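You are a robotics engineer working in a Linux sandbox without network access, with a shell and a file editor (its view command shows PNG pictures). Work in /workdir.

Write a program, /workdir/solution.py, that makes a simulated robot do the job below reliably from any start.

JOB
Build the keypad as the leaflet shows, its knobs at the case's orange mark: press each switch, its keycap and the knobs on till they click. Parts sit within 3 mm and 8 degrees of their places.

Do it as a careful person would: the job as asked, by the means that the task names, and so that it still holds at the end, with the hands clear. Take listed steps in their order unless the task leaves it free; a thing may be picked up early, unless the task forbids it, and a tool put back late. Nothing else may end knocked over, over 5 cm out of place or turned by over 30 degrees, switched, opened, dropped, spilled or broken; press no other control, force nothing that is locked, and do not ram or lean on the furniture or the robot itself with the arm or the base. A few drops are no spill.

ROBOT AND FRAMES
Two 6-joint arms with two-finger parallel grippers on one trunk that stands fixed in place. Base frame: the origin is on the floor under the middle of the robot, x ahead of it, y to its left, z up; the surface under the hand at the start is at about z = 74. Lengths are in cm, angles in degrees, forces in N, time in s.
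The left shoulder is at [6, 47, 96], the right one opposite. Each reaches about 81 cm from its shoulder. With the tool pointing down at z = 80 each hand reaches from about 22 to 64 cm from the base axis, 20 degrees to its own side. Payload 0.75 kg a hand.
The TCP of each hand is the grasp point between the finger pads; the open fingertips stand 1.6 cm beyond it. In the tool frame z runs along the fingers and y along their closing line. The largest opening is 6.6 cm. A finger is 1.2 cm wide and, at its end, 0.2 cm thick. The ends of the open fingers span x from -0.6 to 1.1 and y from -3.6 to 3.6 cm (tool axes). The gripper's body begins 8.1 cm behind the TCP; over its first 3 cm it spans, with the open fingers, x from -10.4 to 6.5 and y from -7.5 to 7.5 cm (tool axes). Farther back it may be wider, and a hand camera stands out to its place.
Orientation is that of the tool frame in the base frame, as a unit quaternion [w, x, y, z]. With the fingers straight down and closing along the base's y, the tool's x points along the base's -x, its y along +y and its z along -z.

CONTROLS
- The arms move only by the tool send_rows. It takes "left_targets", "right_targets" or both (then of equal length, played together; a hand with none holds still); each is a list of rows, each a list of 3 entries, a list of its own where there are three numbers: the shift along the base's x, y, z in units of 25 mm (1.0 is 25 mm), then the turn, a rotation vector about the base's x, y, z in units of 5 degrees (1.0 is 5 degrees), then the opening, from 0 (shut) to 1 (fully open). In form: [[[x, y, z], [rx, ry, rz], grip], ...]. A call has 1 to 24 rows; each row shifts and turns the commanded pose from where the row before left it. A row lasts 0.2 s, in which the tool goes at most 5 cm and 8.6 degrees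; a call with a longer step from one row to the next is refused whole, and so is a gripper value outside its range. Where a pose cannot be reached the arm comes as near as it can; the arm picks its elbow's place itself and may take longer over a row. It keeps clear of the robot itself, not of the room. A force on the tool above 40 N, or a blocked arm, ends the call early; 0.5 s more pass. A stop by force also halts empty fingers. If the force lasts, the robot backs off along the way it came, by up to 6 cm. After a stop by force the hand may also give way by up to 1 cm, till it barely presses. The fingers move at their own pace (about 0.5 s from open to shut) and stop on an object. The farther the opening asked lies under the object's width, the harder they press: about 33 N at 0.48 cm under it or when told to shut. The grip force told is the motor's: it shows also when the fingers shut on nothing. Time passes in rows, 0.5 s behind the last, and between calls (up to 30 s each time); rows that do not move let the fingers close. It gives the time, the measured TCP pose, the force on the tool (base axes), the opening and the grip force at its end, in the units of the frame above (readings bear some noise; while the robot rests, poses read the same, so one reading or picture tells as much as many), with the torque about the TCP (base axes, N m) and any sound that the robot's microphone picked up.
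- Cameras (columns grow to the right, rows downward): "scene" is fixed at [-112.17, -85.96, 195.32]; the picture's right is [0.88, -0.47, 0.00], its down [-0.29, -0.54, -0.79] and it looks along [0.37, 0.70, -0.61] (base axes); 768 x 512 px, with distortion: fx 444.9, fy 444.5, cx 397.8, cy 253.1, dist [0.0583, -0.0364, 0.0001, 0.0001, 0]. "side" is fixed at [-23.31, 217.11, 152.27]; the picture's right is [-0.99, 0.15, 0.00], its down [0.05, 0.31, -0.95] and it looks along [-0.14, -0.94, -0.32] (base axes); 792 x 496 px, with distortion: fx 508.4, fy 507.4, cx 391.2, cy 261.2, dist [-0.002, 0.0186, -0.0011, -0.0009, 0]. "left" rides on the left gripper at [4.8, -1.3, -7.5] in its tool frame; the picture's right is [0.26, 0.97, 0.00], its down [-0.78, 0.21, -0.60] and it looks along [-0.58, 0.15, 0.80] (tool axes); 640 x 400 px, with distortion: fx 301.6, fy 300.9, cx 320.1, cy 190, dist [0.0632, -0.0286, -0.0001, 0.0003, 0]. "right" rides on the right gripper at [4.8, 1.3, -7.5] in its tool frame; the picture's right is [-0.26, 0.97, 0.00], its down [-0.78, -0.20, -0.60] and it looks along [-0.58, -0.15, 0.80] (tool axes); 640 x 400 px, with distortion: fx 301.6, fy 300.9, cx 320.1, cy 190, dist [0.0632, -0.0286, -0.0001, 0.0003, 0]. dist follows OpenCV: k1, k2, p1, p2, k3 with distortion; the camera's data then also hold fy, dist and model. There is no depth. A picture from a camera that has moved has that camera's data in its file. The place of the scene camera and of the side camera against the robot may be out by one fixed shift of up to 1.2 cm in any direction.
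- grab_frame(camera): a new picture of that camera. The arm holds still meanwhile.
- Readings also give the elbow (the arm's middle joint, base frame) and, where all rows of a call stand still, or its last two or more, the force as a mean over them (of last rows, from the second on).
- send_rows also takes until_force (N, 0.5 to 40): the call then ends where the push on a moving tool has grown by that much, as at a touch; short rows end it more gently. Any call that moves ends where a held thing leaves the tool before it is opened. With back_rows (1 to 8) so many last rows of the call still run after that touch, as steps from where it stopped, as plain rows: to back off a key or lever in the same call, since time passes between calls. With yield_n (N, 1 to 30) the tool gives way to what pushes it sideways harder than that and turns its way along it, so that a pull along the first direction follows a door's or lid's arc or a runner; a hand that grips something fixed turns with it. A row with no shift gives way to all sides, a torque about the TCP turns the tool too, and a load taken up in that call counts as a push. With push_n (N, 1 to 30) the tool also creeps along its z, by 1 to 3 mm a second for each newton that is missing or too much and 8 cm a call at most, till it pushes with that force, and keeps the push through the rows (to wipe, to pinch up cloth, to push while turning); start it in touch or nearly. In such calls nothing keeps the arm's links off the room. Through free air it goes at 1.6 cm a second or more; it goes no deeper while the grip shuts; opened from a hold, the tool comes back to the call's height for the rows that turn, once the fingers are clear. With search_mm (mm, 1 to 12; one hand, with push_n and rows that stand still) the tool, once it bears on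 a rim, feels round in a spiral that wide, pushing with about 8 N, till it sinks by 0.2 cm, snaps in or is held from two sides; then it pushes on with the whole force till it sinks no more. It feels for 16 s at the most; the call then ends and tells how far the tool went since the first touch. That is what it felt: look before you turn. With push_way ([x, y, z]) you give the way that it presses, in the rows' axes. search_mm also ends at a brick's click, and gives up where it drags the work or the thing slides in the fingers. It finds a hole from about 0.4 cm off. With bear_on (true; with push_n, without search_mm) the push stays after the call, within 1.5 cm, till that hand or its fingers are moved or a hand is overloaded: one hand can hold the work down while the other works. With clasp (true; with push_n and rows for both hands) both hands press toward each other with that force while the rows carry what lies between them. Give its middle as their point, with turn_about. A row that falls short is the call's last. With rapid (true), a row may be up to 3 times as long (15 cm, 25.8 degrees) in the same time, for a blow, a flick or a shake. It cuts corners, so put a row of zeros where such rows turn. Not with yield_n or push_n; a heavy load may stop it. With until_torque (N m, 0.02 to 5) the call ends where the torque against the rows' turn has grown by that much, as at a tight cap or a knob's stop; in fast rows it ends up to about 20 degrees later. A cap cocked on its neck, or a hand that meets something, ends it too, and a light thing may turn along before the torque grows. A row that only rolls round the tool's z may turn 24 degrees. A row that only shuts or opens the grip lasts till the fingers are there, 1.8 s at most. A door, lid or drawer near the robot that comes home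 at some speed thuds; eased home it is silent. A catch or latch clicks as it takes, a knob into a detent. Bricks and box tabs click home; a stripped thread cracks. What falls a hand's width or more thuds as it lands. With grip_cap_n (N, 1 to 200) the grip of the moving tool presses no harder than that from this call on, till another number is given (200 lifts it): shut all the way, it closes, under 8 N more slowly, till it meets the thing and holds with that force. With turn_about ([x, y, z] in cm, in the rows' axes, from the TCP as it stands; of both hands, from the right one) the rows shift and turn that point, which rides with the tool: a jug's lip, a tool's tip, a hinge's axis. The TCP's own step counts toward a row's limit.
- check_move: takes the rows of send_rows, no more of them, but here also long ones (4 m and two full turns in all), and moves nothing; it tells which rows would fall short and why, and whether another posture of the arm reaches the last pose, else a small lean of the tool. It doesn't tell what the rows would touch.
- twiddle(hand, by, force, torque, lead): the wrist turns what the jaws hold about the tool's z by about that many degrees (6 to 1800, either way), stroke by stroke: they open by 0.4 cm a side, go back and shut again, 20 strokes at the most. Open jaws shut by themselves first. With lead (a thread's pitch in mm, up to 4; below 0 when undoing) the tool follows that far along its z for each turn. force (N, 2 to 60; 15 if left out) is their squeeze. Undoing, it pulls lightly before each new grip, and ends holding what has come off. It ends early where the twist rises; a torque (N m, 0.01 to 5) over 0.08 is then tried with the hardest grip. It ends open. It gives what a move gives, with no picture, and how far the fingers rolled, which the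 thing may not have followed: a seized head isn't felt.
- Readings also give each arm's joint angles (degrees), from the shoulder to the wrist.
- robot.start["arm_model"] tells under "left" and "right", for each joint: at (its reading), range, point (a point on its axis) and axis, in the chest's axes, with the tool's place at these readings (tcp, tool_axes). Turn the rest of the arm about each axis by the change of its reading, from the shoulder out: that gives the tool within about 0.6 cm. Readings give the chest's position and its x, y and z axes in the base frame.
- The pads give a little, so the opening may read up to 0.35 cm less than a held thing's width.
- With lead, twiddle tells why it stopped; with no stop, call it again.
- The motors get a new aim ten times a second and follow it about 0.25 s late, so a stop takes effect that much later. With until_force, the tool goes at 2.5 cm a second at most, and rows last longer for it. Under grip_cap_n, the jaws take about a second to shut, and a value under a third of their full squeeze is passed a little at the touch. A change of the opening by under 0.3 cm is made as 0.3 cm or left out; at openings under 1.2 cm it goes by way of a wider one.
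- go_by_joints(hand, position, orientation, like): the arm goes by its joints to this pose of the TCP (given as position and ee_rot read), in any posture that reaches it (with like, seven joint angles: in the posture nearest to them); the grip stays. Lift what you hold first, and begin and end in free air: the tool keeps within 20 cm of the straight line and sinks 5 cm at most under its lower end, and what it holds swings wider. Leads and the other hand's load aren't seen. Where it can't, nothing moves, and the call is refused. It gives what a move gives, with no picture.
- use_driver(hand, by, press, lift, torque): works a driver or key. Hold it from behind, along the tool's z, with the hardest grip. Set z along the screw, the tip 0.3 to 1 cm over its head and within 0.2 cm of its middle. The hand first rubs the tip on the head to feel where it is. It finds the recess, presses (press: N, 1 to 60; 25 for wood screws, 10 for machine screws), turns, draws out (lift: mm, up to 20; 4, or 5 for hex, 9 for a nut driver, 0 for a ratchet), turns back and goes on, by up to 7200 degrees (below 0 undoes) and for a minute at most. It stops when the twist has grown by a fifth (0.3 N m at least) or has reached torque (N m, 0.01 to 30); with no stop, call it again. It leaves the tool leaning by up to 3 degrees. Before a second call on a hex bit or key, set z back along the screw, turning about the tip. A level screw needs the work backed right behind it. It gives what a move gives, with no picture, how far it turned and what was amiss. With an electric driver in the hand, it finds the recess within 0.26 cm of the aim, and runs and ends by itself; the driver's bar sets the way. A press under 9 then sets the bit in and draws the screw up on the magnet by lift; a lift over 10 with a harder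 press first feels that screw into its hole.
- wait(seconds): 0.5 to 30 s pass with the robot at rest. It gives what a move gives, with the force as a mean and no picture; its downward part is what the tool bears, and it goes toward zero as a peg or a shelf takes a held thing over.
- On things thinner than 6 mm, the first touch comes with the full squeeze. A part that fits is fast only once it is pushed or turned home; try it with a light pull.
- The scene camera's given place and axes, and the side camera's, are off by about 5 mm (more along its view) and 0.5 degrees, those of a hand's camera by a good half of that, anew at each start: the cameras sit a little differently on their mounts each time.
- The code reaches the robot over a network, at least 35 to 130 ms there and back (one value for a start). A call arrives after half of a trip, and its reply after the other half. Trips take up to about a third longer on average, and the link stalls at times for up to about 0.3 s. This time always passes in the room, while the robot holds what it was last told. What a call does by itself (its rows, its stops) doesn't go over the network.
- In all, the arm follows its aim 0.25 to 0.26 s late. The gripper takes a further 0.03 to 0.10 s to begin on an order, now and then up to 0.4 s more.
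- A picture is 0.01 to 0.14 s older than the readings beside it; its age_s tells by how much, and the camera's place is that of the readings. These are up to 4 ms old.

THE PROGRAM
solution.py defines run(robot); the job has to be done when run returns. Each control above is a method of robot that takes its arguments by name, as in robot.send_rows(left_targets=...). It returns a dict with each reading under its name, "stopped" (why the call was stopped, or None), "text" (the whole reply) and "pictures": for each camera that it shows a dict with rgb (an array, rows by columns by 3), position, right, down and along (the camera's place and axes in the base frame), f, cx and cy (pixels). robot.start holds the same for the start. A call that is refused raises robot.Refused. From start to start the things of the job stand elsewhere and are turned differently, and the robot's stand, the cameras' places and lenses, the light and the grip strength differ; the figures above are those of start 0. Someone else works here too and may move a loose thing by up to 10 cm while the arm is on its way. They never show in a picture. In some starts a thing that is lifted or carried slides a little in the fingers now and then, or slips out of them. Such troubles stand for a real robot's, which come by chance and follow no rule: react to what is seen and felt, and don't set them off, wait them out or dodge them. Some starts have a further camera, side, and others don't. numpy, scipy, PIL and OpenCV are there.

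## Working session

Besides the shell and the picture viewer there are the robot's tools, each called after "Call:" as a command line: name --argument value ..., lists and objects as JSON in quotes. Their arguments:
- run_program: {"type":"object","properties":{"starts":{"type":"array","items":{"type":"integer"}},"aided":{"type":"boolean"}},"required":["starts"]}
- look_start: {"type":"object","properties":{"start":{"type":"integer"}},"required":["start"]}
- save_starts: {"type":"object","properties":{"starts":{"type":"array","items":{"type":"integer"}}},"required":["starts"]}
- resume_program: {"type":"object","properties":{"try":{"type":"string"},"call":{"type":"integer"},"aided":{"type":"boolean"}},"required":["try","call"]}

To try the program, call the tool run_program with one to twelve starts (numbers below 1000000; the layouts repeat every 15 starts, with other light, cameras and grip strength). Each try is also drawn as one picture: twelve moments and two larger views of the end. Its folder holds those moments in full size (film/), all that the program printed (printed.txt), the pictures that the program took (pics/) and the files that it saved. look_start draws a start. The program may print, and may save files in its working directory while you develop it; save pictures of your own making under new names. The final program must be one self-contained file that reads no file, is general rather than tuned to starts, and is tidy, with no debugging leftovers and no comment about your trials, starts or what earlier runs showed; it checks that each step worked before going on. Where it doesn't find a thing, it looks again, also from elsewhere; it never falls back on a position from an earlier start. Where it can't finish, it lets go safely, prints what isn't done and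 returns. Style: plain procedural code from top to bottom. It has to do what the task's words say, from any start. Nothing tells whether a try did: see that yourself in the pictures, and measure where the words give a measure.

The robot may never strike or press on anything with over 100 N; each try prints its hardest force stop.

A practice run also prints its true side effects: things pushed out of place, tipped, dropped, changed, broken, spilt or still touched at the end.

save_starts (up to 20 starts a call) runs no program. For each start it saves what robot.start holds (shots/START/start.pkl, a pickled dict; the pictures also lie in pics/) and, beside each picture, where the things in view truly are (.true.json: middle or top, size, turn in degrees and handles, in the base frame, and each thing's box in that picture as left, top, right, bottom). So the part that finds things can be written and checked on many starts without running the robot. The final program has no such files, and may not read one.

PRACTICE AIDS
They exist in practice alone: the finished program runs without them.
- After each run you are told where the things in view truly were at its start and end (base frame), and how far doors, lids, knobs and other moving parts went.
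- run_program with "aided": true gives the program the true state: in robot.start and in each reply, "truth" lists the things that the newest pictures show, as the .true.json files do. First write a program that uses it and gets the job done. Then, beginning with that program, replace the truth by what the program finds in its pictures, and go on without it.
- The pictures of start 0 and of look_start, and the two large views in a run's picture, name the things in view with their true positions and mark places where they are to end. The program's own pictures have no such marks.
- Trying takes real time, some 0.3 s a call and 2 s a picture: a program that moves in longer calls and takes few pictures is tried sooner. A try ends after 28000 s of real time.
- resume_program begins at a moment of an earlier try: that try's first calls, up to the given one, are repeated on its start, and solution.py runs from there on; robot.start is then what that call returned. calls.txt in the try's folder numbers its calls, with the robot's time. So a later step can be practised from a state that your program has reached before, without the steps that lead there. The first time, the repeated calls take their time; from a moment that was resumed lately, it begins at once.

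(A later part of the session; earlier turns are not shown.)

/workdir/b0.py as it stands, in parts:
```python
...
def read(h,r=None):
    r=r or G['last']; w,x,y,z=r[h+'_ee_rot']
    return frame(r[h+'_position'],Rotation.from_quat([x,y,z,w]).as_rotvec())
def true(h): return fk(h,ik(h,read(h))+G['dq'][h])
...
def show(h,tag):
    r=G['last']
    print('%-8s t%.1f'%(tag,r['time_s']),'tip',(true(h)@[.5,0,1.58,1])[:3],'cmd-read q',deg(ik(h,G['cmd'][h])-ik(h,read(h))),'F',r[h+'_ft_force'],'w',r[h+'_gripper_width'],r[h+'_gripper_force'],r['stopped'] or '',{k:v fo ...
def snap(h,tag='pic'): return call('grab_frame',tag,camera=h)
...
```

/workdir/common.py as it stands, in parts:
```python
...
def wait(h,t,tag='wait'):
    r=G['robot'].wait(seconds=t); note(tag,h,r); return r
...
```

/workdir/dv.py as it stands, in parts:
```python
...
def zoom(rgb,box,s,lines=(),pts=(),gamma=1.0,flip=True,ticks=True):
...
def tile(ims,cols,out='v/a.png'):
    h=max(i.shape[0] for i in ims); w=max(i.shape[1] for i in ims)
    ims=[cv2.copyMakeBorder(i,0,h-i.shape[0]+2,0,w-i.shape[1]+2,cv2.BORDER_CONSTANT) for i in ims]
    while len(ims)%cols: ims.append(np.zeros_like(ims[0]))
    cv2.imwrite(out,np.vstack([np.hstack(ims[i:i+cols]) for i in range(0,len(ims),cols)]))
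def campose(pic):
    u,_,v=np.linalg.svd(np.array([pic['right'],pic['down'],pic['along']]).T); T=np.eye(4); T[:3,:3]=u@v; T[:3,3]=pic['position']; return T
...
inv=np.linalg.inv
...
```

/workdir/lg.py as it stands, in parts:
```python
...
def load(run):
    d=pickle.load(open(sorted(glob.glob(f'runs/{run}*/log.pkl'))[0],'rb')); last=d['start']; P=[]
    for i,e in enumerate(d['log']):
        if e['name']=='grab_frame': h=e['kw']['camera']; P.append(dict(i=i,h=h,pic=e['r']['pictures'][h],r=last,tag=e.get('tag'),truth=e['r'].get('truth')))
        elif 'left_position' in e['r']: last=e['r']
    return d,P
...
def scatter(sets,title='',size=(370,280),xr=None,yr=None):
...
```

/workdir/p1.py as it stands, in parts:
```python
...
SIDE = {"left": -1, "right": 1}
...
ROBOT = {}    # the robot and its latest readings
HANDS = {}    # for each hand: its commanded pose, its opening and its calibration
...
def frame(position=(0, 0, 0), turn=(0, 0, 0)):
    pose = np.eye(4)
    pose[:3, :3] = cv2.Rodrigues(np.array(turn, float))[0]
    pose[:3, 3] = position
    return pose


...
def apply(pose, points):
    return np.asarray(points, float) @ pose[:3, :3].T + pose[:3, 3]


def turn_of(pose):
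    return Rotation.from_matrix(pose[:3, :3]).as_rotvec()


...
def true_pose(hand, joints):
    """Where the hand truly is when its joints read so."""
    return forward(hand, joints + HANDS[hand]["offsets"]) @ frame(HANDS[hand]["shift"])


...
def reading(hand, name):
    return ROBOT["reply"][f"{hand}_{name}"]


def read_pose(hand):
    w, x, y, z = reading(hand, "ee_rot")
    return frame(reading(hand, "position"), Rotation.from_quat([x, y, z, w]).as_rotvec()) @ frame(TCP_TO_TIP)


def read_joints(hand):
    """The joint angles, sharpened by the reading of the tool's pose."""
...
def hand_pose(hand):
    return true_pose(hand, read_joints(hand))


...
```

View /workdir/v/a.png

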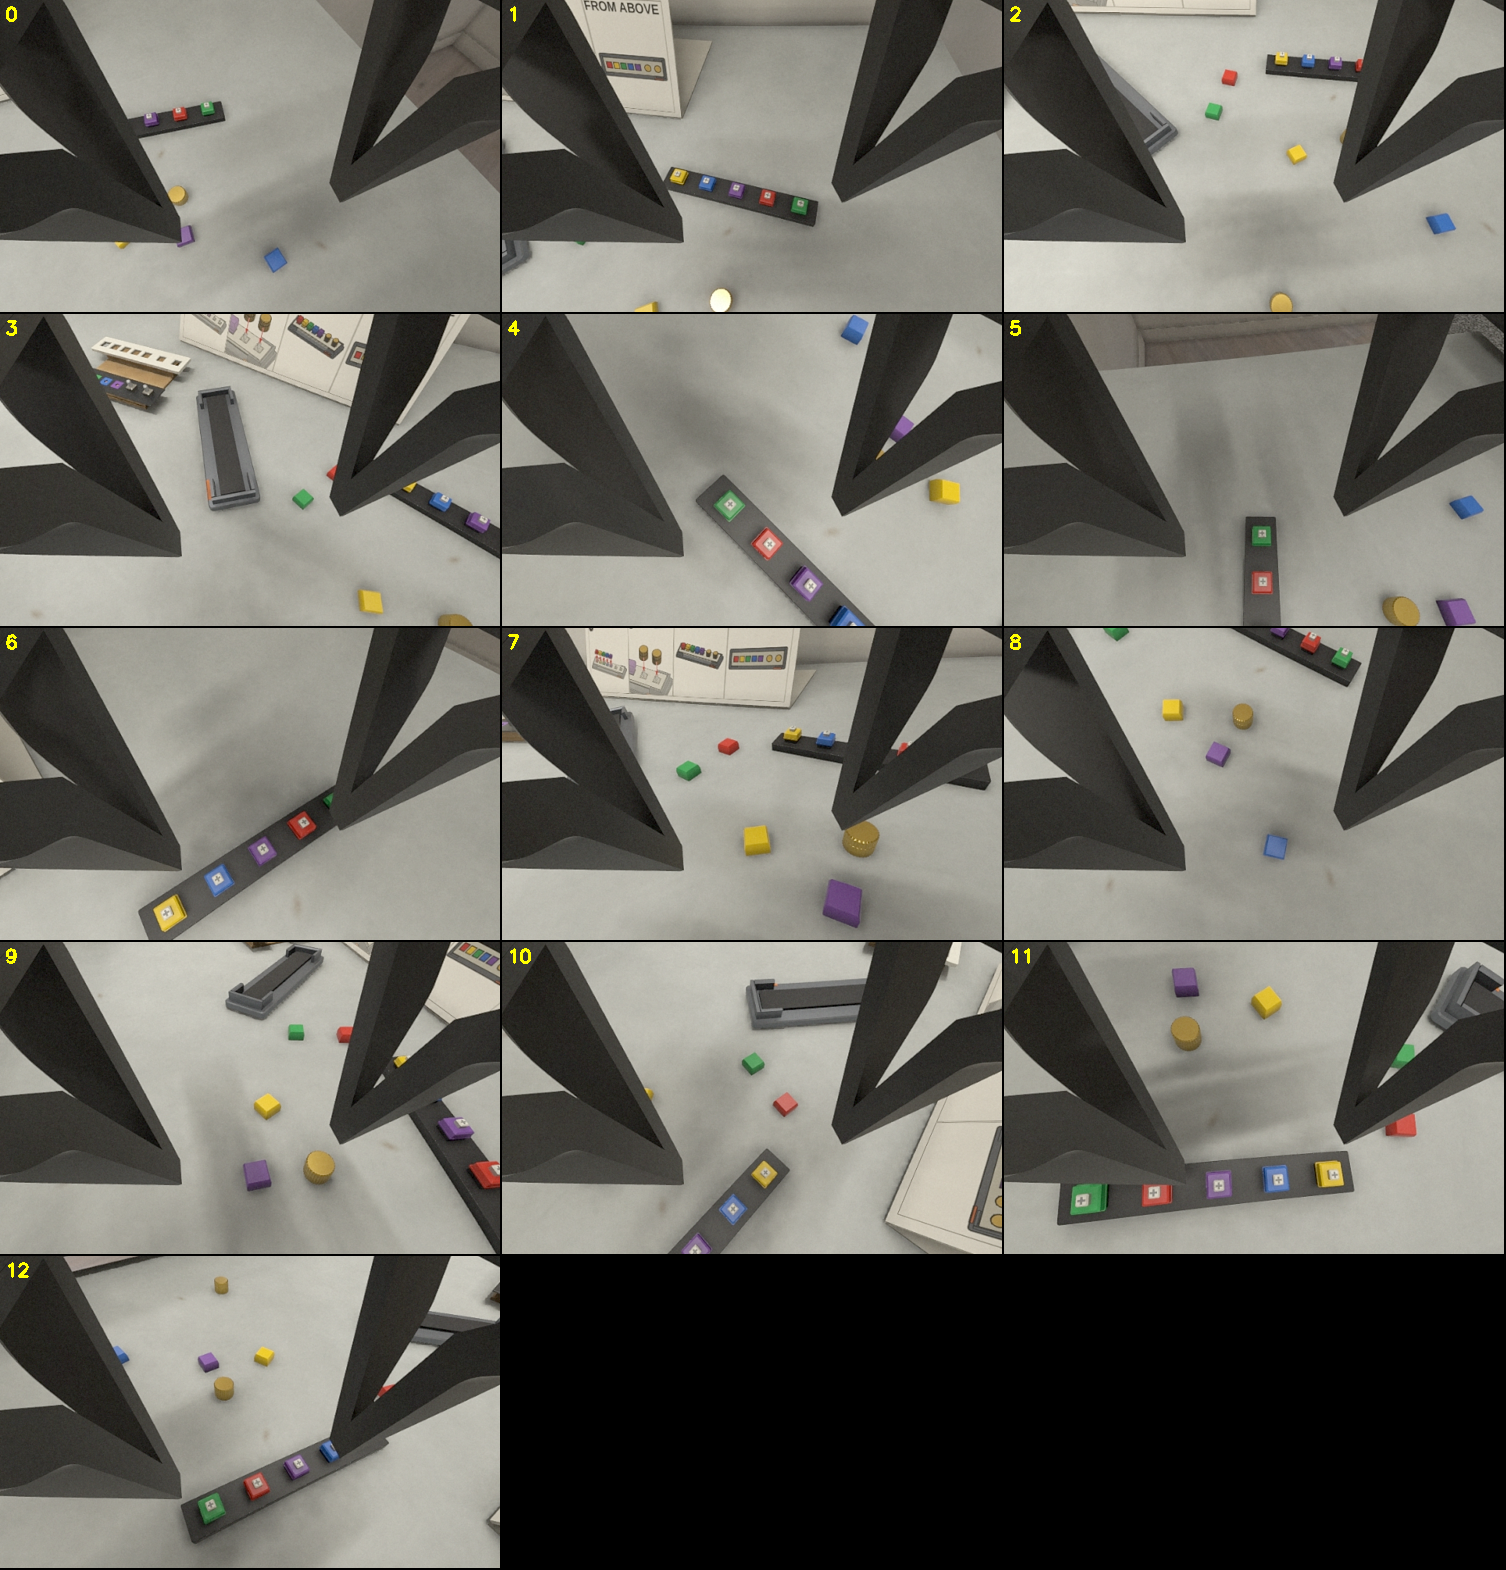

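View /workdir/v/b.png

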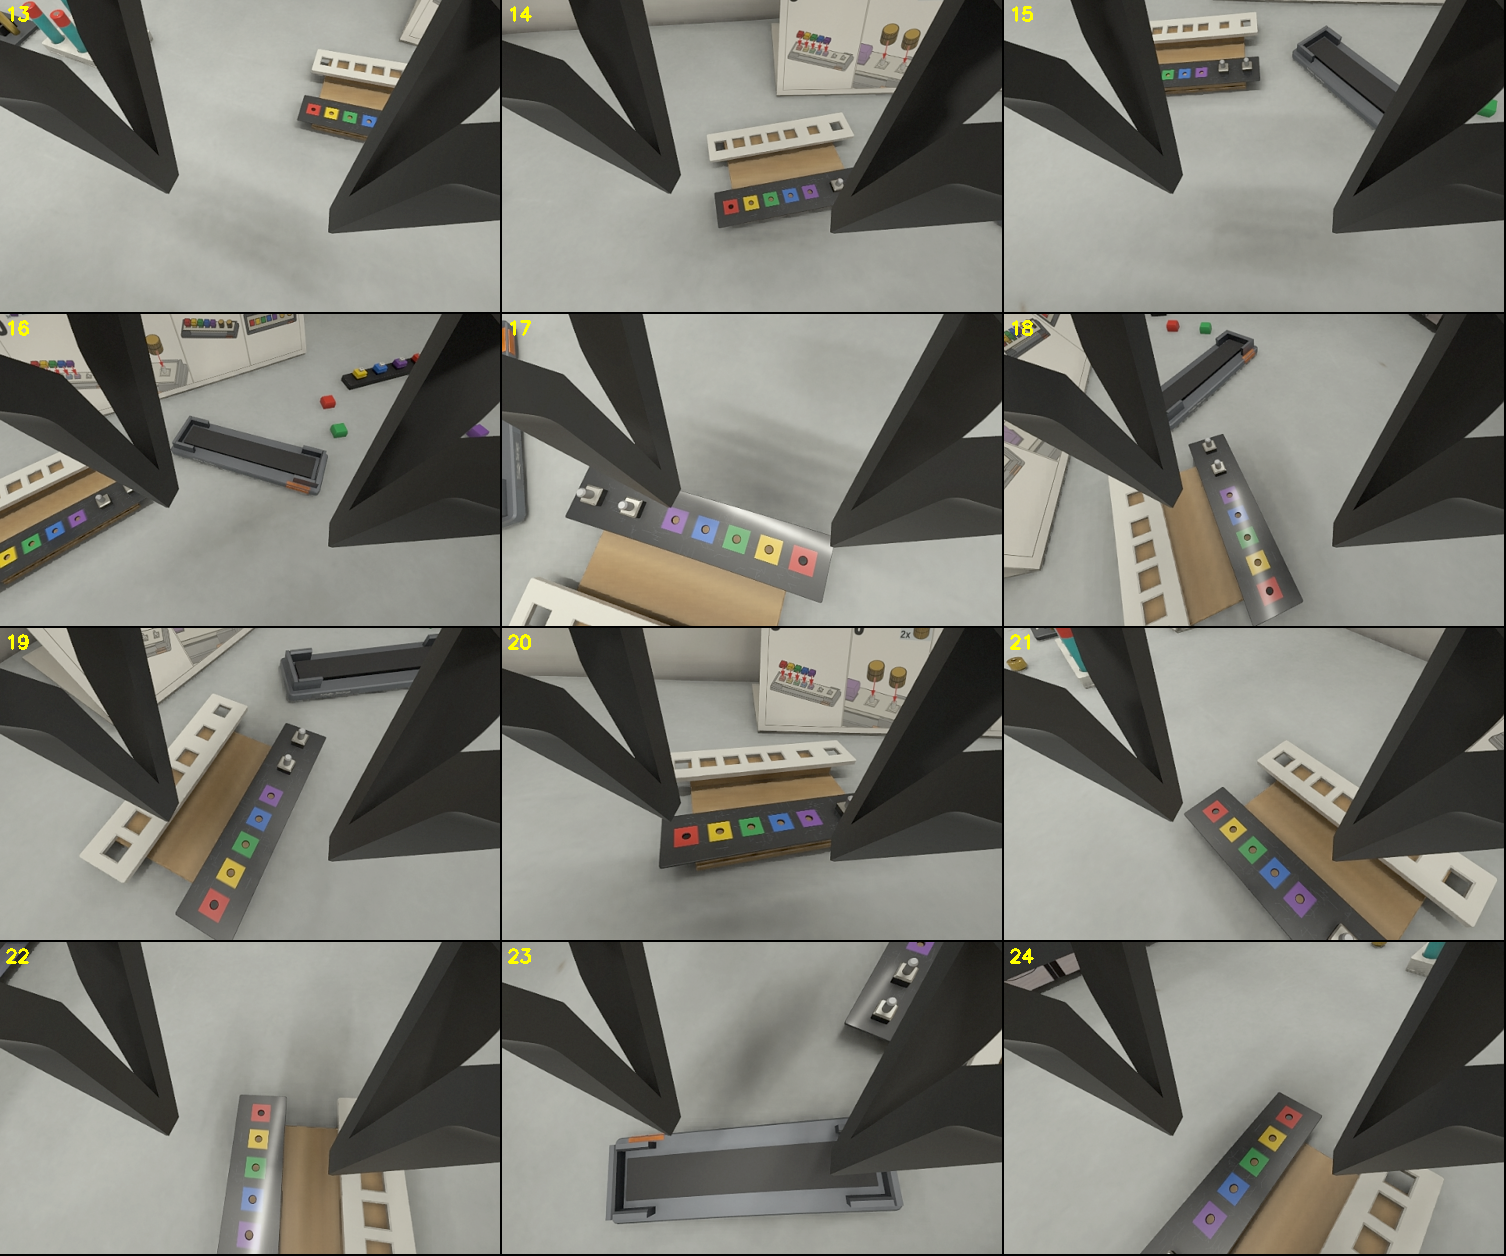

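```bash
cd /workdir && cat > p2.py <<'EOF'
# ---------------------------------------------------------------- shapes
# A solid is a convex set of corners. A contour is (tone, solid, others): the solid's silhouette,
# richer in that tone inside than outside, as far as it lies clear of the other solids.

COLOURS = ("red", "yellow", "green", "blue", "purple")
TONES = {"red": (1.2, -0.6, -0.6), "yellow": (0.6, 0.4, -1.0), "green": (-1.3, 1.8, -0.5), "blue": (-1.2, -0.2, 1.4),
         "purple": (0.5, -2.0, 1.5), "brass": (1.0, 0.3, -1.3), "orange": (1.2, -0.2, -1.0),
         "light": (0.5, 0.5, 0.8), "dark": (-0.6, -0.6, -0.6)}


def block(x_range, y_range, z_range):
    return np.array(list(itertools.product(x_range, y_range, z_range)), float)


def box(half_x, half_y, z_range, x=0.0):
    return block((x - half_x, x + half_x), (-half_y, half_y), z_range)


def drum(radius, z_range, x=0.0):
    angles = np.arange(24) * np.pi / 12
    return np.array([[x + radius * np.cos(a), radius * np.sin(a), z] for a in angles for z in z_range])


def union(tone, solids, others=()):
    return [(tone, solid, [s for s in solids if s is not solid] + list(others)) for solid in solids]


def fingers(opening):
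    finger = np.array([[-0.5, 0, 0], [0.5, 0, 0], [0.5, 0.1, 0], [-3.78, 0.92, -9], [-3.78, 5.3, -9], [1.41, 3.57, -6]])
    return [(finger + [0, opening / 2 - 0.026, 0]) * [1, side, 1] for side in (1, -1)]


# ---------------------------------------------------------------- pictures

def project(view, points):
    """The pixels of points that are given in the camera's frame."""
    lens = view["lens"]
    k1, k2, p1, p2, k3 = lens["dist"]
    x, y = (points[:, :2] / np.maximum(points[:, 2:], 0.5)).T
    square = np.minimum(x * x + y * y, 2.0)
    gain = 1 + square * (k1 + square * (k2 + square * k3))
    return np.c_[lens["f"] * (x * gain + 2 * p1 * x * y + p2 * (square + 2 * x * x)) + lens["cx"],
                 lens["fy"] * (y * gain + p1 * (square + 2 * y * y) + 2 * p2 * x * y) + lens["cy"]]


def rays(view, pixels):
    lens = view["lens"]
    matrix = np.array([[lens["f"], 0, lens["cx"]], [0, lens["fy"], lens["cy"]], [0, 0, 1]])
    flat = cv2.undistortPoints(np.array(pixels, float).reshape(-1, 1, 2), matrix, np.array(lens["dist"], float))[:, 0]
    return np.c_[flat, np.ones(len(flat))]


def eye_of(view):
    return true_pose(view["hand"], view["joints"]) @ HANDS[view["hand"]]["camera"]


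def hull_of(pixels):
    return cv2.convexHull(pixels.astype(np.float32), returnPoints=False)[:, 0]


def blank_out(view, pose, solids):
    """Marks what these solids hide in a view. Their pose is given in the camera's frame."""
    for solid in solids:
        pixels = project(view, apply(pose, solid))
        hull = np.round(pixels[hull_of(pixels)]).astype(np.int32)
        cv2.fillConvexPoly(view["clear"], hull, 0)
        cv2.polylines(view["clear"], [hull], True, 0, 6)


def view_from(hand, picture):
    """A picture with the table as its white, with the fingers marked, and with where it was taken."""
    rgb = picture["rgb"]
    view = {"hand": hand, "joints": read_joints(hand), "lens": picture, "clear": np.zeros(rgb.shape[:2], np.uint8)}
    view["clear"][3:-3, 3:-3] = 1
    blank_out(view, inv(HANDS[hand]["camera"]), fingers(reading(hand, "gripper_width")))
    seen = rgb[view["clear"] > 0][::7]
    white = np.median(seen[seen.min(1) >= 0.6 * np.percentile(seen.min(1), 85)], 0)
    view["image"] = (rgb / np.maximum(white, 1)).astype(np.float32)
    return view


def look(hand):
    ROBOT["reply"] = ROBOT["robot"].wait(seconds=0.5)
    return view_from(hand, ROBOT["robot"].grab_frame(camera=hand)["pictures"][hand])


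def sample(image, pixels, how=cv2.INTER_LINEAR):
    return cv2.remap(image, pixels.astype(np.float32), None, how)


def is_clear(view, pixels):
    return sample(view["clear"], pixels[None], cv2.INTER_NEAREST)[0] > 0


# ---------------------------------------------------------------- fitting shapes to pictures

def sides_of(view, pose, solid):
    """The sides of a solid's silhouette: their ends, their first pixels and their outward normals."""
    pixels = project(view, apply(pose, solid))
    first = hull_of(pixels)
    last = np.roll(first, -1)
    normals = (pixels[last] - pixels[first]) @ [[0, -1], [1, 0]]
    return solid[first], solid[last], pixels[first], normals / (norm(normals, axis=1, keepdims=True) + 1e-9)


def contour_points(view, pose, contours):
    """Visible points along the contours, each with its normal in the picture and its tone."""
    found = []
    for tone, solid, others in contours:
        starts, ends, _, normals = sides_of(view, pose, solid)
        lengths = norm(ends - starts, axis=1)
        counts = np.round(lengths / (0.09 + 0.02 * lengths)).astype(int)
        side = np.repeat(np.arange(len(counts)), counts)
        shares = np.concatenate([(np.arange(count) + 1) / (count + 1) for count in counts])
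        points = starts[side] + shares[:, None] * (ends - starts)[side]
        pixels = project(view, apply(pose, points))
        visible = is_clear(view, pixels) & (apply(pose, points)[:, 2] > 3)
        for other in others:
            _, _, corners, outward = sides_of(view, pose, other)
            visible &= (pixels @ outward.T - (corners * outward).sum(1)).max(1) > 2
        found.append(np.c_[points, normals[side], np.tile(TONES[tone], (len(side), 1))][visible])
    return np.split(np.concatenate(found), [3, 5], axis=1)


def edge_profiles(views, contours, pose, offsets):
    """For each contour point: how sharply its tone falls at these offsets (pixels) along its normal,
    and how far the point moves along it with each of the pose's six freedoms."""
    falls, slopes = [np.zeros((0, len(offsets)))], [np.zeros((0, 6))]
    for view in views:
        seen = inv(eye_of(view)) @ pose
        points, normals, tones = contour_points(view, seen, contours)
        if not len(points):
            continue
        pixels = project(view, apply(seen, points))
        moved = [project(view, apply(seen @ frame(step[:3], step[3:]), points)) for step in 1e-4 * np.eye(6)]
        slopes.append(((moved - pixels) * normals).sum(2).T / 1e-4)
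        wider = np.arange(offsets[0] - 1, offsets[-1] + 1.1, 0.5)
        line = pixels[:, None] + wider[:, None] * normals[:, None]
        rgb = sum(sample(view["image"], line + (normals[:, None, ::-1] * [-k, k])) for k in (-1, 0, 1)) / 3
        tone, light = np.einsum("nkc,nc->nk", rgb, tones), rgb.mean(2) + 0.3
        falls.append(FALL(tone, light))
    return np.concatenate(falls), np.concatenate(slopes)


def FALL(tone, light):
    tone = tone / np.sqrt(light)
    return tone[:, :-4] - tone[:, 4:]


def search(views, contours, pose, spans):
    """The best pose on a grid round this one, and its score. Spans: three shifts (cm), three turns (degrees)."""
    spans = np.r_[spans[:3], radians(spans[3:])]
    offsets = np.arange(-30, 30.1, 0.5)
    falls, slopes = edge_profiles(views, contours, pose, offsets)
    if len(falls) < 8:
        return pose, 0.0
    counts = np.minimum(np.ceil(spans * np.percentile(abs(slopes), 90, axis=0) / 1.2), 12).astype(int)
    grid = np.stack(np.meshgrid(*[np.linspace(-s, s, 2 * n + 1) for s, n in zip(spans, counts)]), -1).reshape(-1, 6)
    merit, score = np.tanh(np.maximum(falls - 0.03, 0) / 0.25), np.zeros(len(grid))
    for row, slope in zip(merit, slopes):
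        score += row.take(np.round(2 * (grid @ slope - offsets[0])).astype(int), mode="clip")
    best = grid[score.argmax()]
    return pose @ frame(best[:3], best[3:]), score.max() / len(merit)


def refine(views, contours, pose, expected, doubt):
    """Draws a pose onto the nearest edges, held toward the expected one as far as the doubt (cm, degrees) is small.
    Gives the pose and, for each visible contour point, whether it lies on an edge."""
    firmness = np.diag(np.r_[doubt[:3], radians(doubt[3:])] ** -2.0)
    offsets = np.arange(-4, 4.1, 0.5)
    for reach in (2.5, 1.5, 1.2):
        falls, slopes = edge_profiles(views, contours, pose, offsets)
        before, here, after = falls[:, :-2], falls[:, 1:-1], falls[:, 2:]
        peaks = here * (here >= before) * (here > after) * (here > 0.05)
        places = offsets[1:-1] + 0.25 * (before - after) / np.minimum(before - 2 * here + after, -1e-6)
        chosen = np.arange(len(peaks)), (peaks * np.exp(-0.5 * (offsets[1:-1] / reach) ** 2)).argmax(1)
        strength, misses = np.tanh(peaks[chosen] / 0.2), np.clip(places[chosen], -4, 4)
        away, step = inv(expected) @ pose, np.zeros(6)
        for _ in range(4):
            weighted = slopes.T * strength / (1 + (2 * (misses - slopes @ step) / reach) ** 2) / 1.5 ** 2
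            step = np.linalg.solve(weighted @ slopes + firmness,
                                   weighted @ misses - firmness @ np.r_[away[:3, 3], turn_of(away)])
        pose = pose @ frame(step[:3], step[3:])
    return pose, (strength > 0.3) & (abs(misses - slopes @ step) < 1.5)


def fit_camera(hand, picture):
    """Finds how the camera sits against the fingers, from their silhouette."""
    told = frame(picture["position"])
    told[:3, :3] = Rotation.from_matrix(np.transpose([picture[k] for k in ("right", "down", "along")])).as_matrix()
    HANDS[hand]["camera"] = inv(read_pose(hand)) @ told
    view = view_from(hand, picture)
    view["clear"][3:-3, 3:-3] = 1
    contours, expected = union("dark", fingers(reading(hand, "gripper_width"))), hand_pose(hand)
    pose, _ = search([view], contours, expected, [0.6, 0.6, 0.6, 0, 0, 0])
    for _ in range(2):
        pose, support = refine([view], contours, pose, expected, [0.3, 0.3, 0.3, 0.2, 0.2, 0.2])
    HANDS[hand]["camera"] = inv(pose) @ eye_of(view)
    return support.mean()


EOF
cat > off.py <<'EOF'
# offline harness
import sys,glob,pickle,time
src=''.join(open(f).read() for f in sorted(glob.glob('/workdir/p[0-9].py')))
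exec(compile(src,'/workdir/all.py','exec')); open('/workdir/all.py','w').write(src)
import lg
from dv import zoom,tile
np.set_printoptions(precision=2,suppress=True,linewidth=200)
def begin(start):
    ROBOT.update(reply=start); out=[]
    for h in SIDE:
        HANDS[h]=dict(aim=read_pose(h),opening=6.6,offsets=np.zeros(6),shift=np.zeros(3)); out.append(fit_camera(h,start['pictures'][h]))
    return out
def mkview(p):
    ROBOT['reply']=p['r']; v=view_from(p['h'],p['pic']); v['truth']=p['truth']; return v
def vec(T): return np.r_[T[:3,3],degrees(turn_of(T))]
def over(view,items,at=None,rad=2,size=370,gamma=.7,text=''):
    E=inv(eye_of(view)); pts=[(project(view,apply(E@T,contour_points(view,E@T,c)[0])),(0,255,0) if k%2==0 else (255,0,255)) for k,(c,T) in enumerate(items)]
    if at is None: b=(0,0,640,400)
    else: X=apply(E,[at]); u=np.clip(project(view,X)[0],0,[640,400]); r=min(300,300*rad/max(X[0,2],1)); b=(u[0]-r,u[1]-r,u[0]+r,u[1]+r)
    im=zoom(view['lens']['rgb'],b,size/(b[2]-b[0]),pts=pts,gamma=gamma,ticks=False); cv2.putText(im,text,(3,14),0,.45,(0,255,255)); return im
EOF
cat > t1.py <<'EOF'
from off import *
ims=[]
for i in list(range(15))+[15,22,37,1000]:
    s=pickle.load(open(f'shots/{i}/start.pkl','rb')); t=time.time(); o=begin(s)
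    print(i,np.round(o,2),vec(HANDS['left']['camera']),vec(HANDS['right']['camera']),round(time.time()-t,2))
    if i<2:
        for h in SIDE:
            v=view_from(h,s['pictures'][h]); v['clear'][3:-3,3:-3]=1; ims.append(over(v,[(union('dark',fingers(6.59)),hand_pose(h))],size=750))
tile(ims,2)
EOF
python t1.py
```

```text
0 [1.   0.98] [  4.47  -1.16  -9.04 -31.29 -23.86  72.47] [  4.48   1.03  -8.94 -25.62 -33.39 100.59] 0.06
1 [0.94 0.86] [  4.38  -1.26  -8.76 -31.27 -23.96  72.76] [  3.97   1.56  -9.   -25.67 -33.19 100.76] 0.05
2 [0.95 0.95] [  4.24  -1.19  -9.03 -31.28 -23.94  72.41] [  4.18   1.29  -9.24 -25.69 -33.22 100.75] 0.05
3 [0.92 0.9 ] [  4.3   -1.17  -9.37 -31.18 -23.96  72.47] [  4.32   1.25  -9.18 -25.51 -33.34 100.68] 0.05
4 [0.98 0.97] [  4.48  -0.98  -9.14 -31.18 -23.9   72.39] [  4.12   1.18  -9.15 -25.64 -33.35 100.63] 0.05
5 [1.  0.9] [  4.56  -1.39  -9.   -31.19 -24.    72.54] [  4.28   1.64  -9.46 -25.66 -33.29 100.91] 0.05
6 [0.97 0.96] [  4.67  -1.57  -9.49 -31.28 -24.03  72.46] [  4.5    1.44  -9.34 -25.74 -33.37 100.7 ] 0.05
7 [0.96 0.97] [  4.54  -1.34  -9.21 -31.29 -24.06  72.47] [  4.04   0.97  -8.63 -25.75 -33.29 100.9 ] 0.05
8 [0.98 0.96] [  4.53  -1.42  -9.01 -31.27 -24.    72.65] [  4.43   1.17  -9.02 -25.5  -33.28 100.81] 0.05
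9 [0.93 0.95] [  4.61  -1.49  -9.39 -31.2  -24.    72.73] [  3.99   1.27  -9.14 -25.4  -33.52 100.83] 0.05
10 [0.92 0.97] [  3.99  -1.2   -8.68 -31.16 -23.79  72.67] [  4.04   1.19  -8.91 -25.43 -33.18 100.84] 0.05
11 [0.98 0.98] [  4.52  -1.18  -8.94 -31.25 -23.95  72.47] [  4.71   1.41  -8.92 -25.54 -33.29 100.41] 0.05
12 [0.95 0.98] [  4.24  -1.22  -8.83 -31.13 -23.88  72.51] [  4.4    0.91  -9.16 -25.53 -33.29 100.79] 0.05
13 [1.   0.98] [  4.49  -1.19  -8.62 -31.16 -23.91  72.47] [  4.44   1.26  -9.08 -25.67 -33.35 100.72] 0.05
14 [0.95 0.96] [  4.84  -1.34  -9.19 -31.2  -23.94  72.56] [  4.41   1.33  -8.81 -25.73 -33.43 100.52] 0.05
15 [0.93 0.94] [  4.04  -1.26  -8.41 -31.16 -23.93  72.48] [  4.27   1.23  -8.7  -25.65 -33.43 100.71] 0.05
22 [0.89 0.94] [  4.29  -1.14  -9.11 -31.2  -24.01  72.57] [  4.08   1.41  -8.57 -25.69 -33.42 100.85] 0.05
37 [0.97 0.98] [  4.65  -1.32  -9.03 -31.24 -23.9   72.56] [  4.43   1.29  -8.91 -25.63 -33.39 100.66] 0.05
1000 [0.97 0.94] [  4.63  -1.44  -9.26 -31.18 -23.96  72.69] [  4.3    1.11  -8.96 -25.43 -33.53 100.56] 0.05
```

View /workdir/v/a.png

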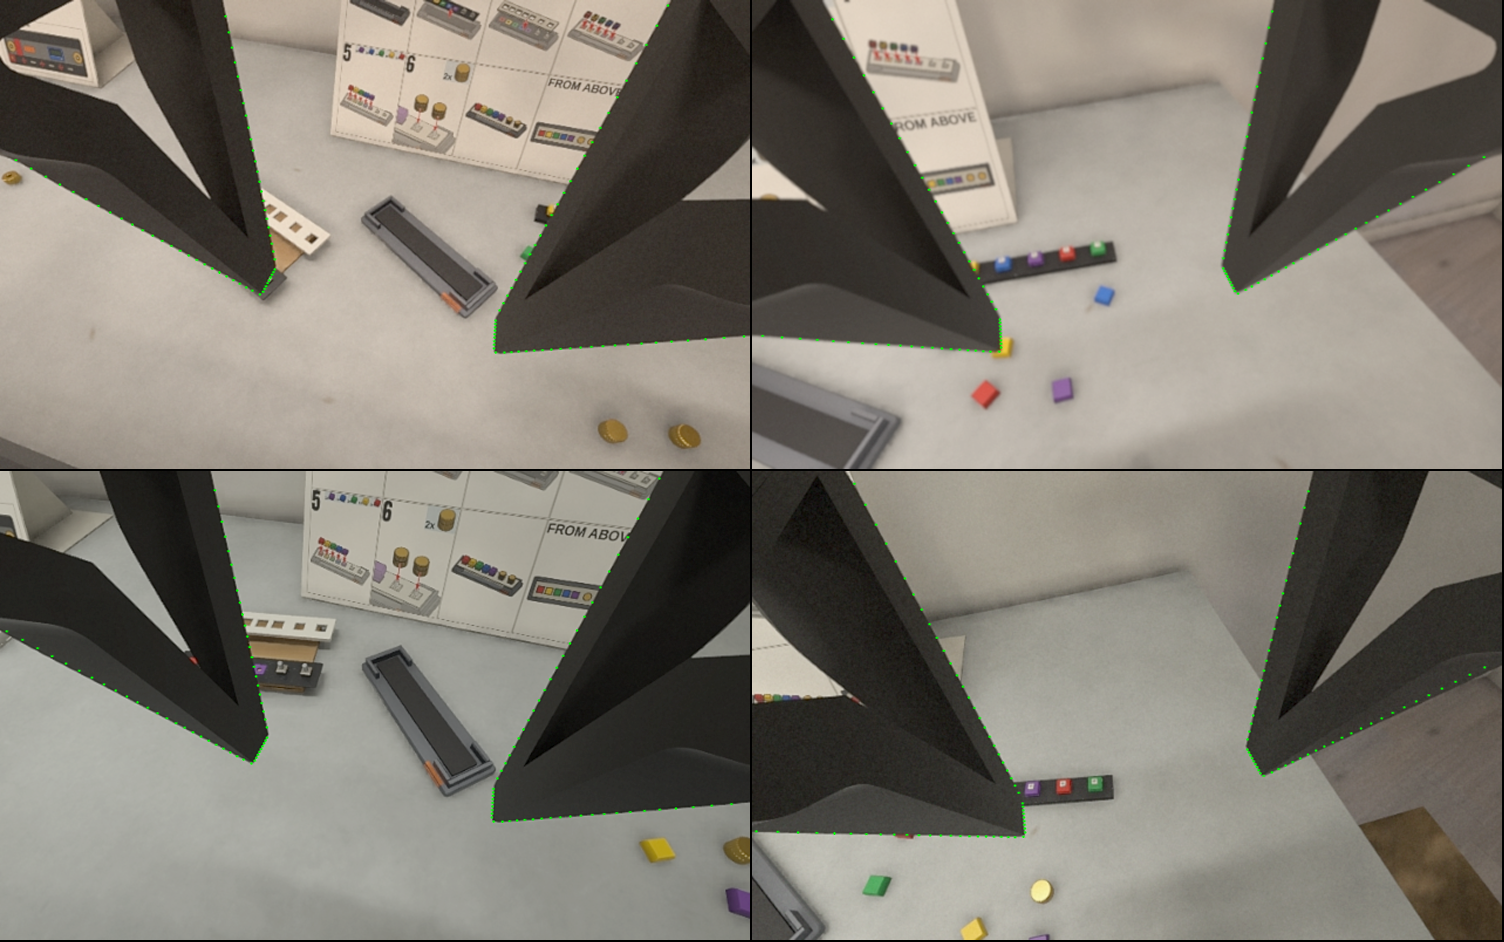

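```bash
cd /workdir && cat > t2.py <<'EOF'
from off import *
# residuals of finger model on mean images
sets={}
for run in ('015_start0','015_start1','015_start3','015_start22'):
    d,P=lg.load(run); begin(d['start'])
    for h in SIDE:
        c0=HANDS[h]['camera'].copy()
        pic=dict(d['start']['pictures'][h]); pic['rgb']=np.mean([p['pic']['rgb'] for p in P if p['h']==h],0)
        s=fit_camera(h,pic); print(run,h,s,vec(inv(c0)@HANDS[h]['camera']),inv(c0)[:3,3],inv(HANDS[h]['camera'])[:3,3],pic['f'],reading(h,'gripper_width'),np.mean([p['r'][h+'_gripper_width'] for p in P]))
        v=view_from(h,pic); v['clear'][3:-3,3:-3]=1; c=union('dark',fingers(6.59)); off=np.arange(-6,6.1,.5)
        f,_=edge_profiles([v],c,hand_pose(h),off); X=contour_points(v,inv(HANDS[h]['camera']),c)[0]
        w=np.maximum(f-.6*f.max(1,keepdims=True),1e-9); m=(w*off).sum(1)/w.sum(1)
        for near in(1,-1):
            for back in(0,1):
                k=(np.sign(X[:,1])==near*SIDE[h])&((X[:,0]<0)==back)&(X[:,2]<-.01); sets.setdefault((near,back),[]).append((-X[k,2],m[k]))
            k=(np.sign(X[:,1])==near*SIDE[h])&(X[:,2]>-.01); sets.setdefault((near,2),[]).append((X[k,0],m[k]))
tile([lg.scatter(s,'near %d edge %d'%k,size=(480,280),yr=(-3,3)) for k,s in sets.items()],3)
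EOF
python t2.py
```

```text
015_start0 left 1.0 [-0.   -0.    0.01  0.   -0.01 -0.02] [-0.05 -1.69 10.01] [-0.05 -1.69 10.01] 301.6 6.59 6.59
015_start0 right 0.9823008849557522 [ 0.    0.   -0.    0.01 -0.01 -0.01] [ 0.15 -1.65  9.92] [ 0.15 -1.65  9.92] 301.6 6.59 6.59
015_start1 left 0.9459459459459459 [-0.  0. -0. -0. -0.  0.] [ 0.1  -1.58  9.75] [ 0.1  -1.59  9.75] 301.6 6.6 6.599999999999999
015_start1 right 0.9026548672566371 [-0.    0.    0.    0.02  0.02 -0.01] [-0.5  -1.95  9.76] [-0.51 -1.95  9.76] 301.6 6.6 6.599999999999999
015_start3 left 0.9327731092436975 [-0.    0.   -0.01  0.    0.   -0.01] [ 0.02 -2.02 10.18] [ 0.02 -2.02 10.18] 301.6 6.6 6.599999999999999
015_start3 right 0.9310344827586207 [ 0.    0.   -0.    0.02 -0.01 -0.02] [-0.09 -1.85 10.05] [-0.09 -1.86 10.05] 301.6 6.6 6.599999999999999
015_start22 left 1.0 [-0.01 -0.    0.    0.01  0.03 -0.02] [ 0.01 -1.88  9.96] [ 0.01 -1.87  9.96] 301.6 6.59 6.59
015_start22 right 0.9722222222222222 [ 0.    0.   -0.    0.   -0.01 -0.  ] [-0.31 -1.66  9.45] [-0.31 -1.66  9.45] 301.6 6.59 6.59
```

View /workdir/v/a.png

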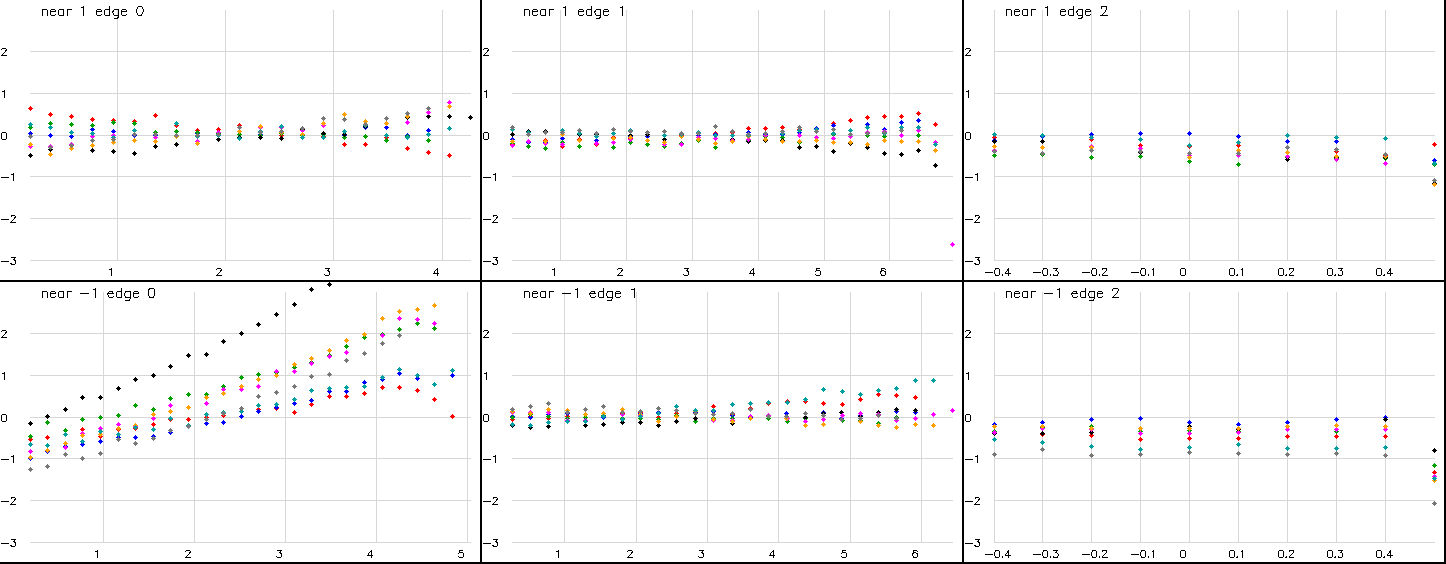

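```bash
cd /workdir && cat > t3.py <<'EOF'
import off
from off import *
S=[pickle.load(open(f'shots/{i}/start.pkl','rb')) for i in range(12)]
def ev(p):
    F=np.array([[-0.5, 0, 0], [0.5, 0, 0], [0.5, p[0], 0], [p[1], p[2], -9], [p[1], 5.3, -9], [p[3], p[4], -6]])
    off.fingers=lambda o:[(F + [0, o / 2 - 0.026, 0]) * [1, side, 1] for side in (1, -1)]
    R=[];C=[]
    for s in S:
        begin(s)
        for h in SIDE:
            v=view_from(h,s['pictures'][h]); v['clear'][3:-3,3:-3]=1; c=union('dark',off.fingers(6.59)); o=np.arange(-4,4.1,.5)
            T,_=refine([v],c,hand_pose(h),hand_pose(h),[.3,.3,.3,1,1,1])
            f,_=edge_profiles([v],c,T,o)
            w=np.maximum(f-.6*f.max(1,keepdims=True),1e-9); m=(w*o).sum(1)/w.sum(1); R.append(np.minimum(m*m,1.5).mean())
            from dv import campose
            C.append(vec(inv(T)@eye_of(v)@inv(inv(read_pose(h))@campose(s['pictures'][h])))*[1,SIDE[h],1,SIDE[h],1,SIDE[h]])
    return np.mean(R)**.5,np.mean(C,0),np.std(C,0)
for p in ([.1,-3.78,.92,1.41,3.57],[.08,-3.78,.92,1.38,3.7],[.06,-3.78,.92,1.35,3.85],[.04,-3.78,.92,1.32,4.0],[.06,-3.78,.92,1.38,3.85],[.06,-3.78,.92,1.32,3.85],[.06,-3.78,.89,1.35,3.85],[.06,-3.78,.95,1.35,3.85],[.06,-3.73,.92,1.35,3.85]):
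    print(p,*ev(p))
EOF
python t3.py
```

```text
[0.1, -3.78, 0.92, 1.41, 3.57] 0.46651759566516393 [ 0.02  0.   -0.06  0.08  0.06 -0.14] [0.21 0.19 0.23 0.17 0.21 0.22]
[0.08, -3.78, 0.92, 1.38, 3.7] 0.4695547117340113 [ 0.02 -0.   -0.06  0.05 -0.02 -0.18] [0.21 0.19 0.22 0.17 0.22 0.22]
[0.06, -3.78, 0.92, 1.35, 3.85] 0.4688967494070174 [ 0.02 -0.   -0.06  0.01 -0.1  -0.24] [0.21 0.19 0.22 0.17 0.2  0.22]
[0.04, -3.78, 0.92, 1.32, 4.0] 0.4610852612223806 [ 0.01 -0.   -0.05 -0.02 -0.18 -0.28] [0.21 0.18 0.22 0.16 0.18 0.22]
[0.06, -3.78, 0.92, 1.38, 3.85] 0.4193498329276343 [ 0.02 -0.   -0.04 -0.02 -0.18 -0.24] [0.21 0.18 0.22 0.17 0.2  0.22]
[0.06, -3.78, 0.92, 1.32, 3.85] 0.5358709315941699 [ 0.02 -0.   -0.08  0.06  0.   -0.21] [0.21 0.19 0.23 0.17 0.22 0.22]
[0.06, -3.78, 0.89, 1.35, 3.85] 0.41724608530433294 [ 0.02 -0.   -0.03 -0.1   0.13 -0.29] [0.21 0.18 0.22 0.17 0.19 0.23]
[0.06, -3.78, 0.95, 1.35, 3.85] 0.5508095095168004 [ 0.02 -0.   -0.08  0.18 -0.25 -0.16] [0.21 0.19 0.23 0.17 0.25 0.22]
[0.06, -3.73, 0.92, 1.35, 3.85] 0.5409513335172811 [ 0.02 -0.   -0.08  0.09 -0.24 -0.2 ] [0.21 0.19 0.23 0.17 0.23 0.22]
```

```bash
cd /workdir && python - <<'EOF'
exec(open('t3.py').read().split('for p in (')[0])
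from scipy.optimize import minimize
S=S[:8]
def f(p):
    r,m,s=ev(p); return r+.5*(m[3:]**2).sum()
x0=np.array([.08,-3.78,.9,1.42,3.6])
s=minimize(f,x0,method='Nelder-Mead',options=dict(maxfev=110,initial_simplex=np.vstack([x0,x0+np.diag([.02,.03,.02,.03,.1])])))
print(s.x.round(3).tolist(),*ev(s.x))
EOF
```

```text
[0.129, -3.848, 0.946, 1.609, 3.045] 0.2529148113961332 [ 0.03  0.01 -0.05  0.15  0.01  0.04] [0.18 0.2  0.23 0.2  0.22 0.22]
```

```bash
cd /workdir && python - <<'EOF'
s=open('p2.py').read()
s=s.replace("[0.5, 0.1, 0], [-3.78, 0.92, -9], [-3.78, 5.3, -9], [1.41, 3.57, -6]","[0.5, 0.13, 0], [-3.85, 0.95, -9], [-3.85, 5, -9], [1.61, 3.05, -6]").replace("[0.3, 0.3, 0.3, 0.2, 0.2, 0.2]","[0.3, 0.3, 0.3, 0.5, 0.5, 0.5]")
open('p2.py','w').write(s)
EOF
cat > t4.py <<'EOF'
from off import *
d,P=lg.load('015_start1'); print(P[3]['truth'][:4])
rows={}
def stats(v,truth):
    hsv=cv2.cvtColor(cv2.GaussianBlur(v['image'],(0,0),1),cv2.COLOR_RGB2HSV)
    for t in truth:
        n=t['name']
        if not any(k in n for k in('cap','key switch','knob','rest','case')) or 'box' not in t: continue
        x0,y0,x1,y1=[int(a) for a in t['box']]; c=v['clear'][y0:y1,x0:x1]
        if c.size==0 or c.mean()<(.99 if 'rest' not in n and 'case' not in n else .6): continue
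        p=hsv[y0:y1,x0:x1][c>0]; p=p[(p[:,1]>.3)&(p[:,2]>.25)]
        if 'rest' in n: p=p[(p[:,0]>15)&(p[:,0]<60)]
        if 'case' in n: p=p[(p[:,0]>8)&(p[:,0]<28)]
        if len(p)>30: rows.setdefault(n,[]).append(np.median(np.c_[(p[:,0]+30)%360-30,p[:,1:]],0))
import json
for i in list(range(15))+[15,22,37,1000]:
    s=pickle.load(open(f'shots/{i}/start.pkl','rb')); begin(s)
    for h in SIDE:
        t=json.load(open(glob.glob(f'shots/{i}/pics/*{h}.true.json')[0])); t=t if isinstance(t,list) else t.get('things',t)
        stats(view_from(h,s['pictures'][h]),t)
for n in sorted(rows): print(n,len(rows[n]),*np.percentile(rows[n],[0,50,100],axis=0).T)
EOF
python t4.py; head -c 600 shots/0/pics/*left.true.json
```

```text
[{'name': 'keypad case', 'centre': [55.5, 2.9, 75.1], 'size': [20.0, 6.2, 2.2], 'yaw': -140.0, 'tilt': 0, 'foot_top_z': [74.0, 76.2]}, {'name': 'keypad board', 'centre': [56.4, 24.7, 76.7], 'size': [18.0, 4.0, 1.8], 'yaw': -84.0, 'tilt': 0, 'foot_top_z': [75.8, 77.5]}, {'name': 'switch plate', 'centre': [64.3, 25.5, 76.0], 'size': [18.0, 4.0, 0.5], 'yaw': -84.0, 'tilt': 0, 'foot_top_z': [75.8, 76.3]}, {'name': 'red key switch', 'centre': [57.1, -30.3, 75.6], 'size': [1.6, 1.6, 1.8], 'yaw': -102.0, 'tilt': 0, 'foot_top_z': [74.7, 76.5]}]
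blue key switch 10 [221.08 222.27 223.43] [0.59 0.63 0.67] [0.75 0.83 0.95]
blue keycap 16 [220.74 221.51 223.73] [0.62 0.66 0.73] [1.   1.08 1.17]
brass knob 30 [39.52 41.67 57.18] [0.33 0.61 0.69] [0.54 1.12 1.83]
green key switch 18 [130.13 131.36 134.35] [0.49 0.53 0.59] [0.61 0.66 0.75]
green keycap 14 [130.86 132.23 134.39] [0.52 0.58 0.61] [0.8  0.87 1.07]
keypad case 13 [16.38 17.31 20.47] [0.45 0.51 0.55] [0.71 0.83 0.96]
plate rest 5 [31.31 31.79 33.1 ] [0.42 0.45 0.49] [0.72 0.86 0.96]
purple key switch 16 [268.56 271.39 274.21] [0.46 0.48 0.49] [0.55 0.63 0.8 ]
purple keycap 21 [268.86 271.17 272.98] [0.41 0.51 0.56] [0.71 0.94 1.07]
red key switch 18 [2.62 3.53 4.27] [0.64 0.68 0.71] [0.77 0.87 0.98]
red keycap 20 [1.78 3.25 3.98] [0.6  0.73 0.8 ] [0.89 1.08 1.24]
yellow key switch 9 [44.96 46.05 49.77] [0.6  0.74 0.76] [0.82 0.95 1.03]
yellow keycap 18 [45.17 46.85 51.07] [0.54 0.76 0.88] [0.98 1.26 1.4 ]
{"time_s": 0.0, "things": [{"name": "keypad case", "centre": [50.3, 6.7, 75.1], "size": [20.0, 6.2, 2.2], "yaw": -123.0, "tilt": 0, "foot_top_z": [74.0, 76.2], "box": [215, 128, 332, 234]}, {"name": "keypad board", "centre": [42.5, 31.4, 76.7], "size": [18.0, 4.0, 1.8], "yaw": -112.0, "tilt": 0, "foot_top_z": [75.8, 77.5], "box": [395, 144, 428, 172]}, {"name": "switch plate", "centre": [50.0, 28.4, 76.0], "size": [18.0, 4.0, 0.5], "yaw": -112.0, "tilt": 0, "foot_top_z": [75.8, 76.3], "box": [358, 182, 417, 239]}, {"name": "red key switch", "centre": [60.4, -20.0, 75.6], "size": [1.6, 1.6, 1.8
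```

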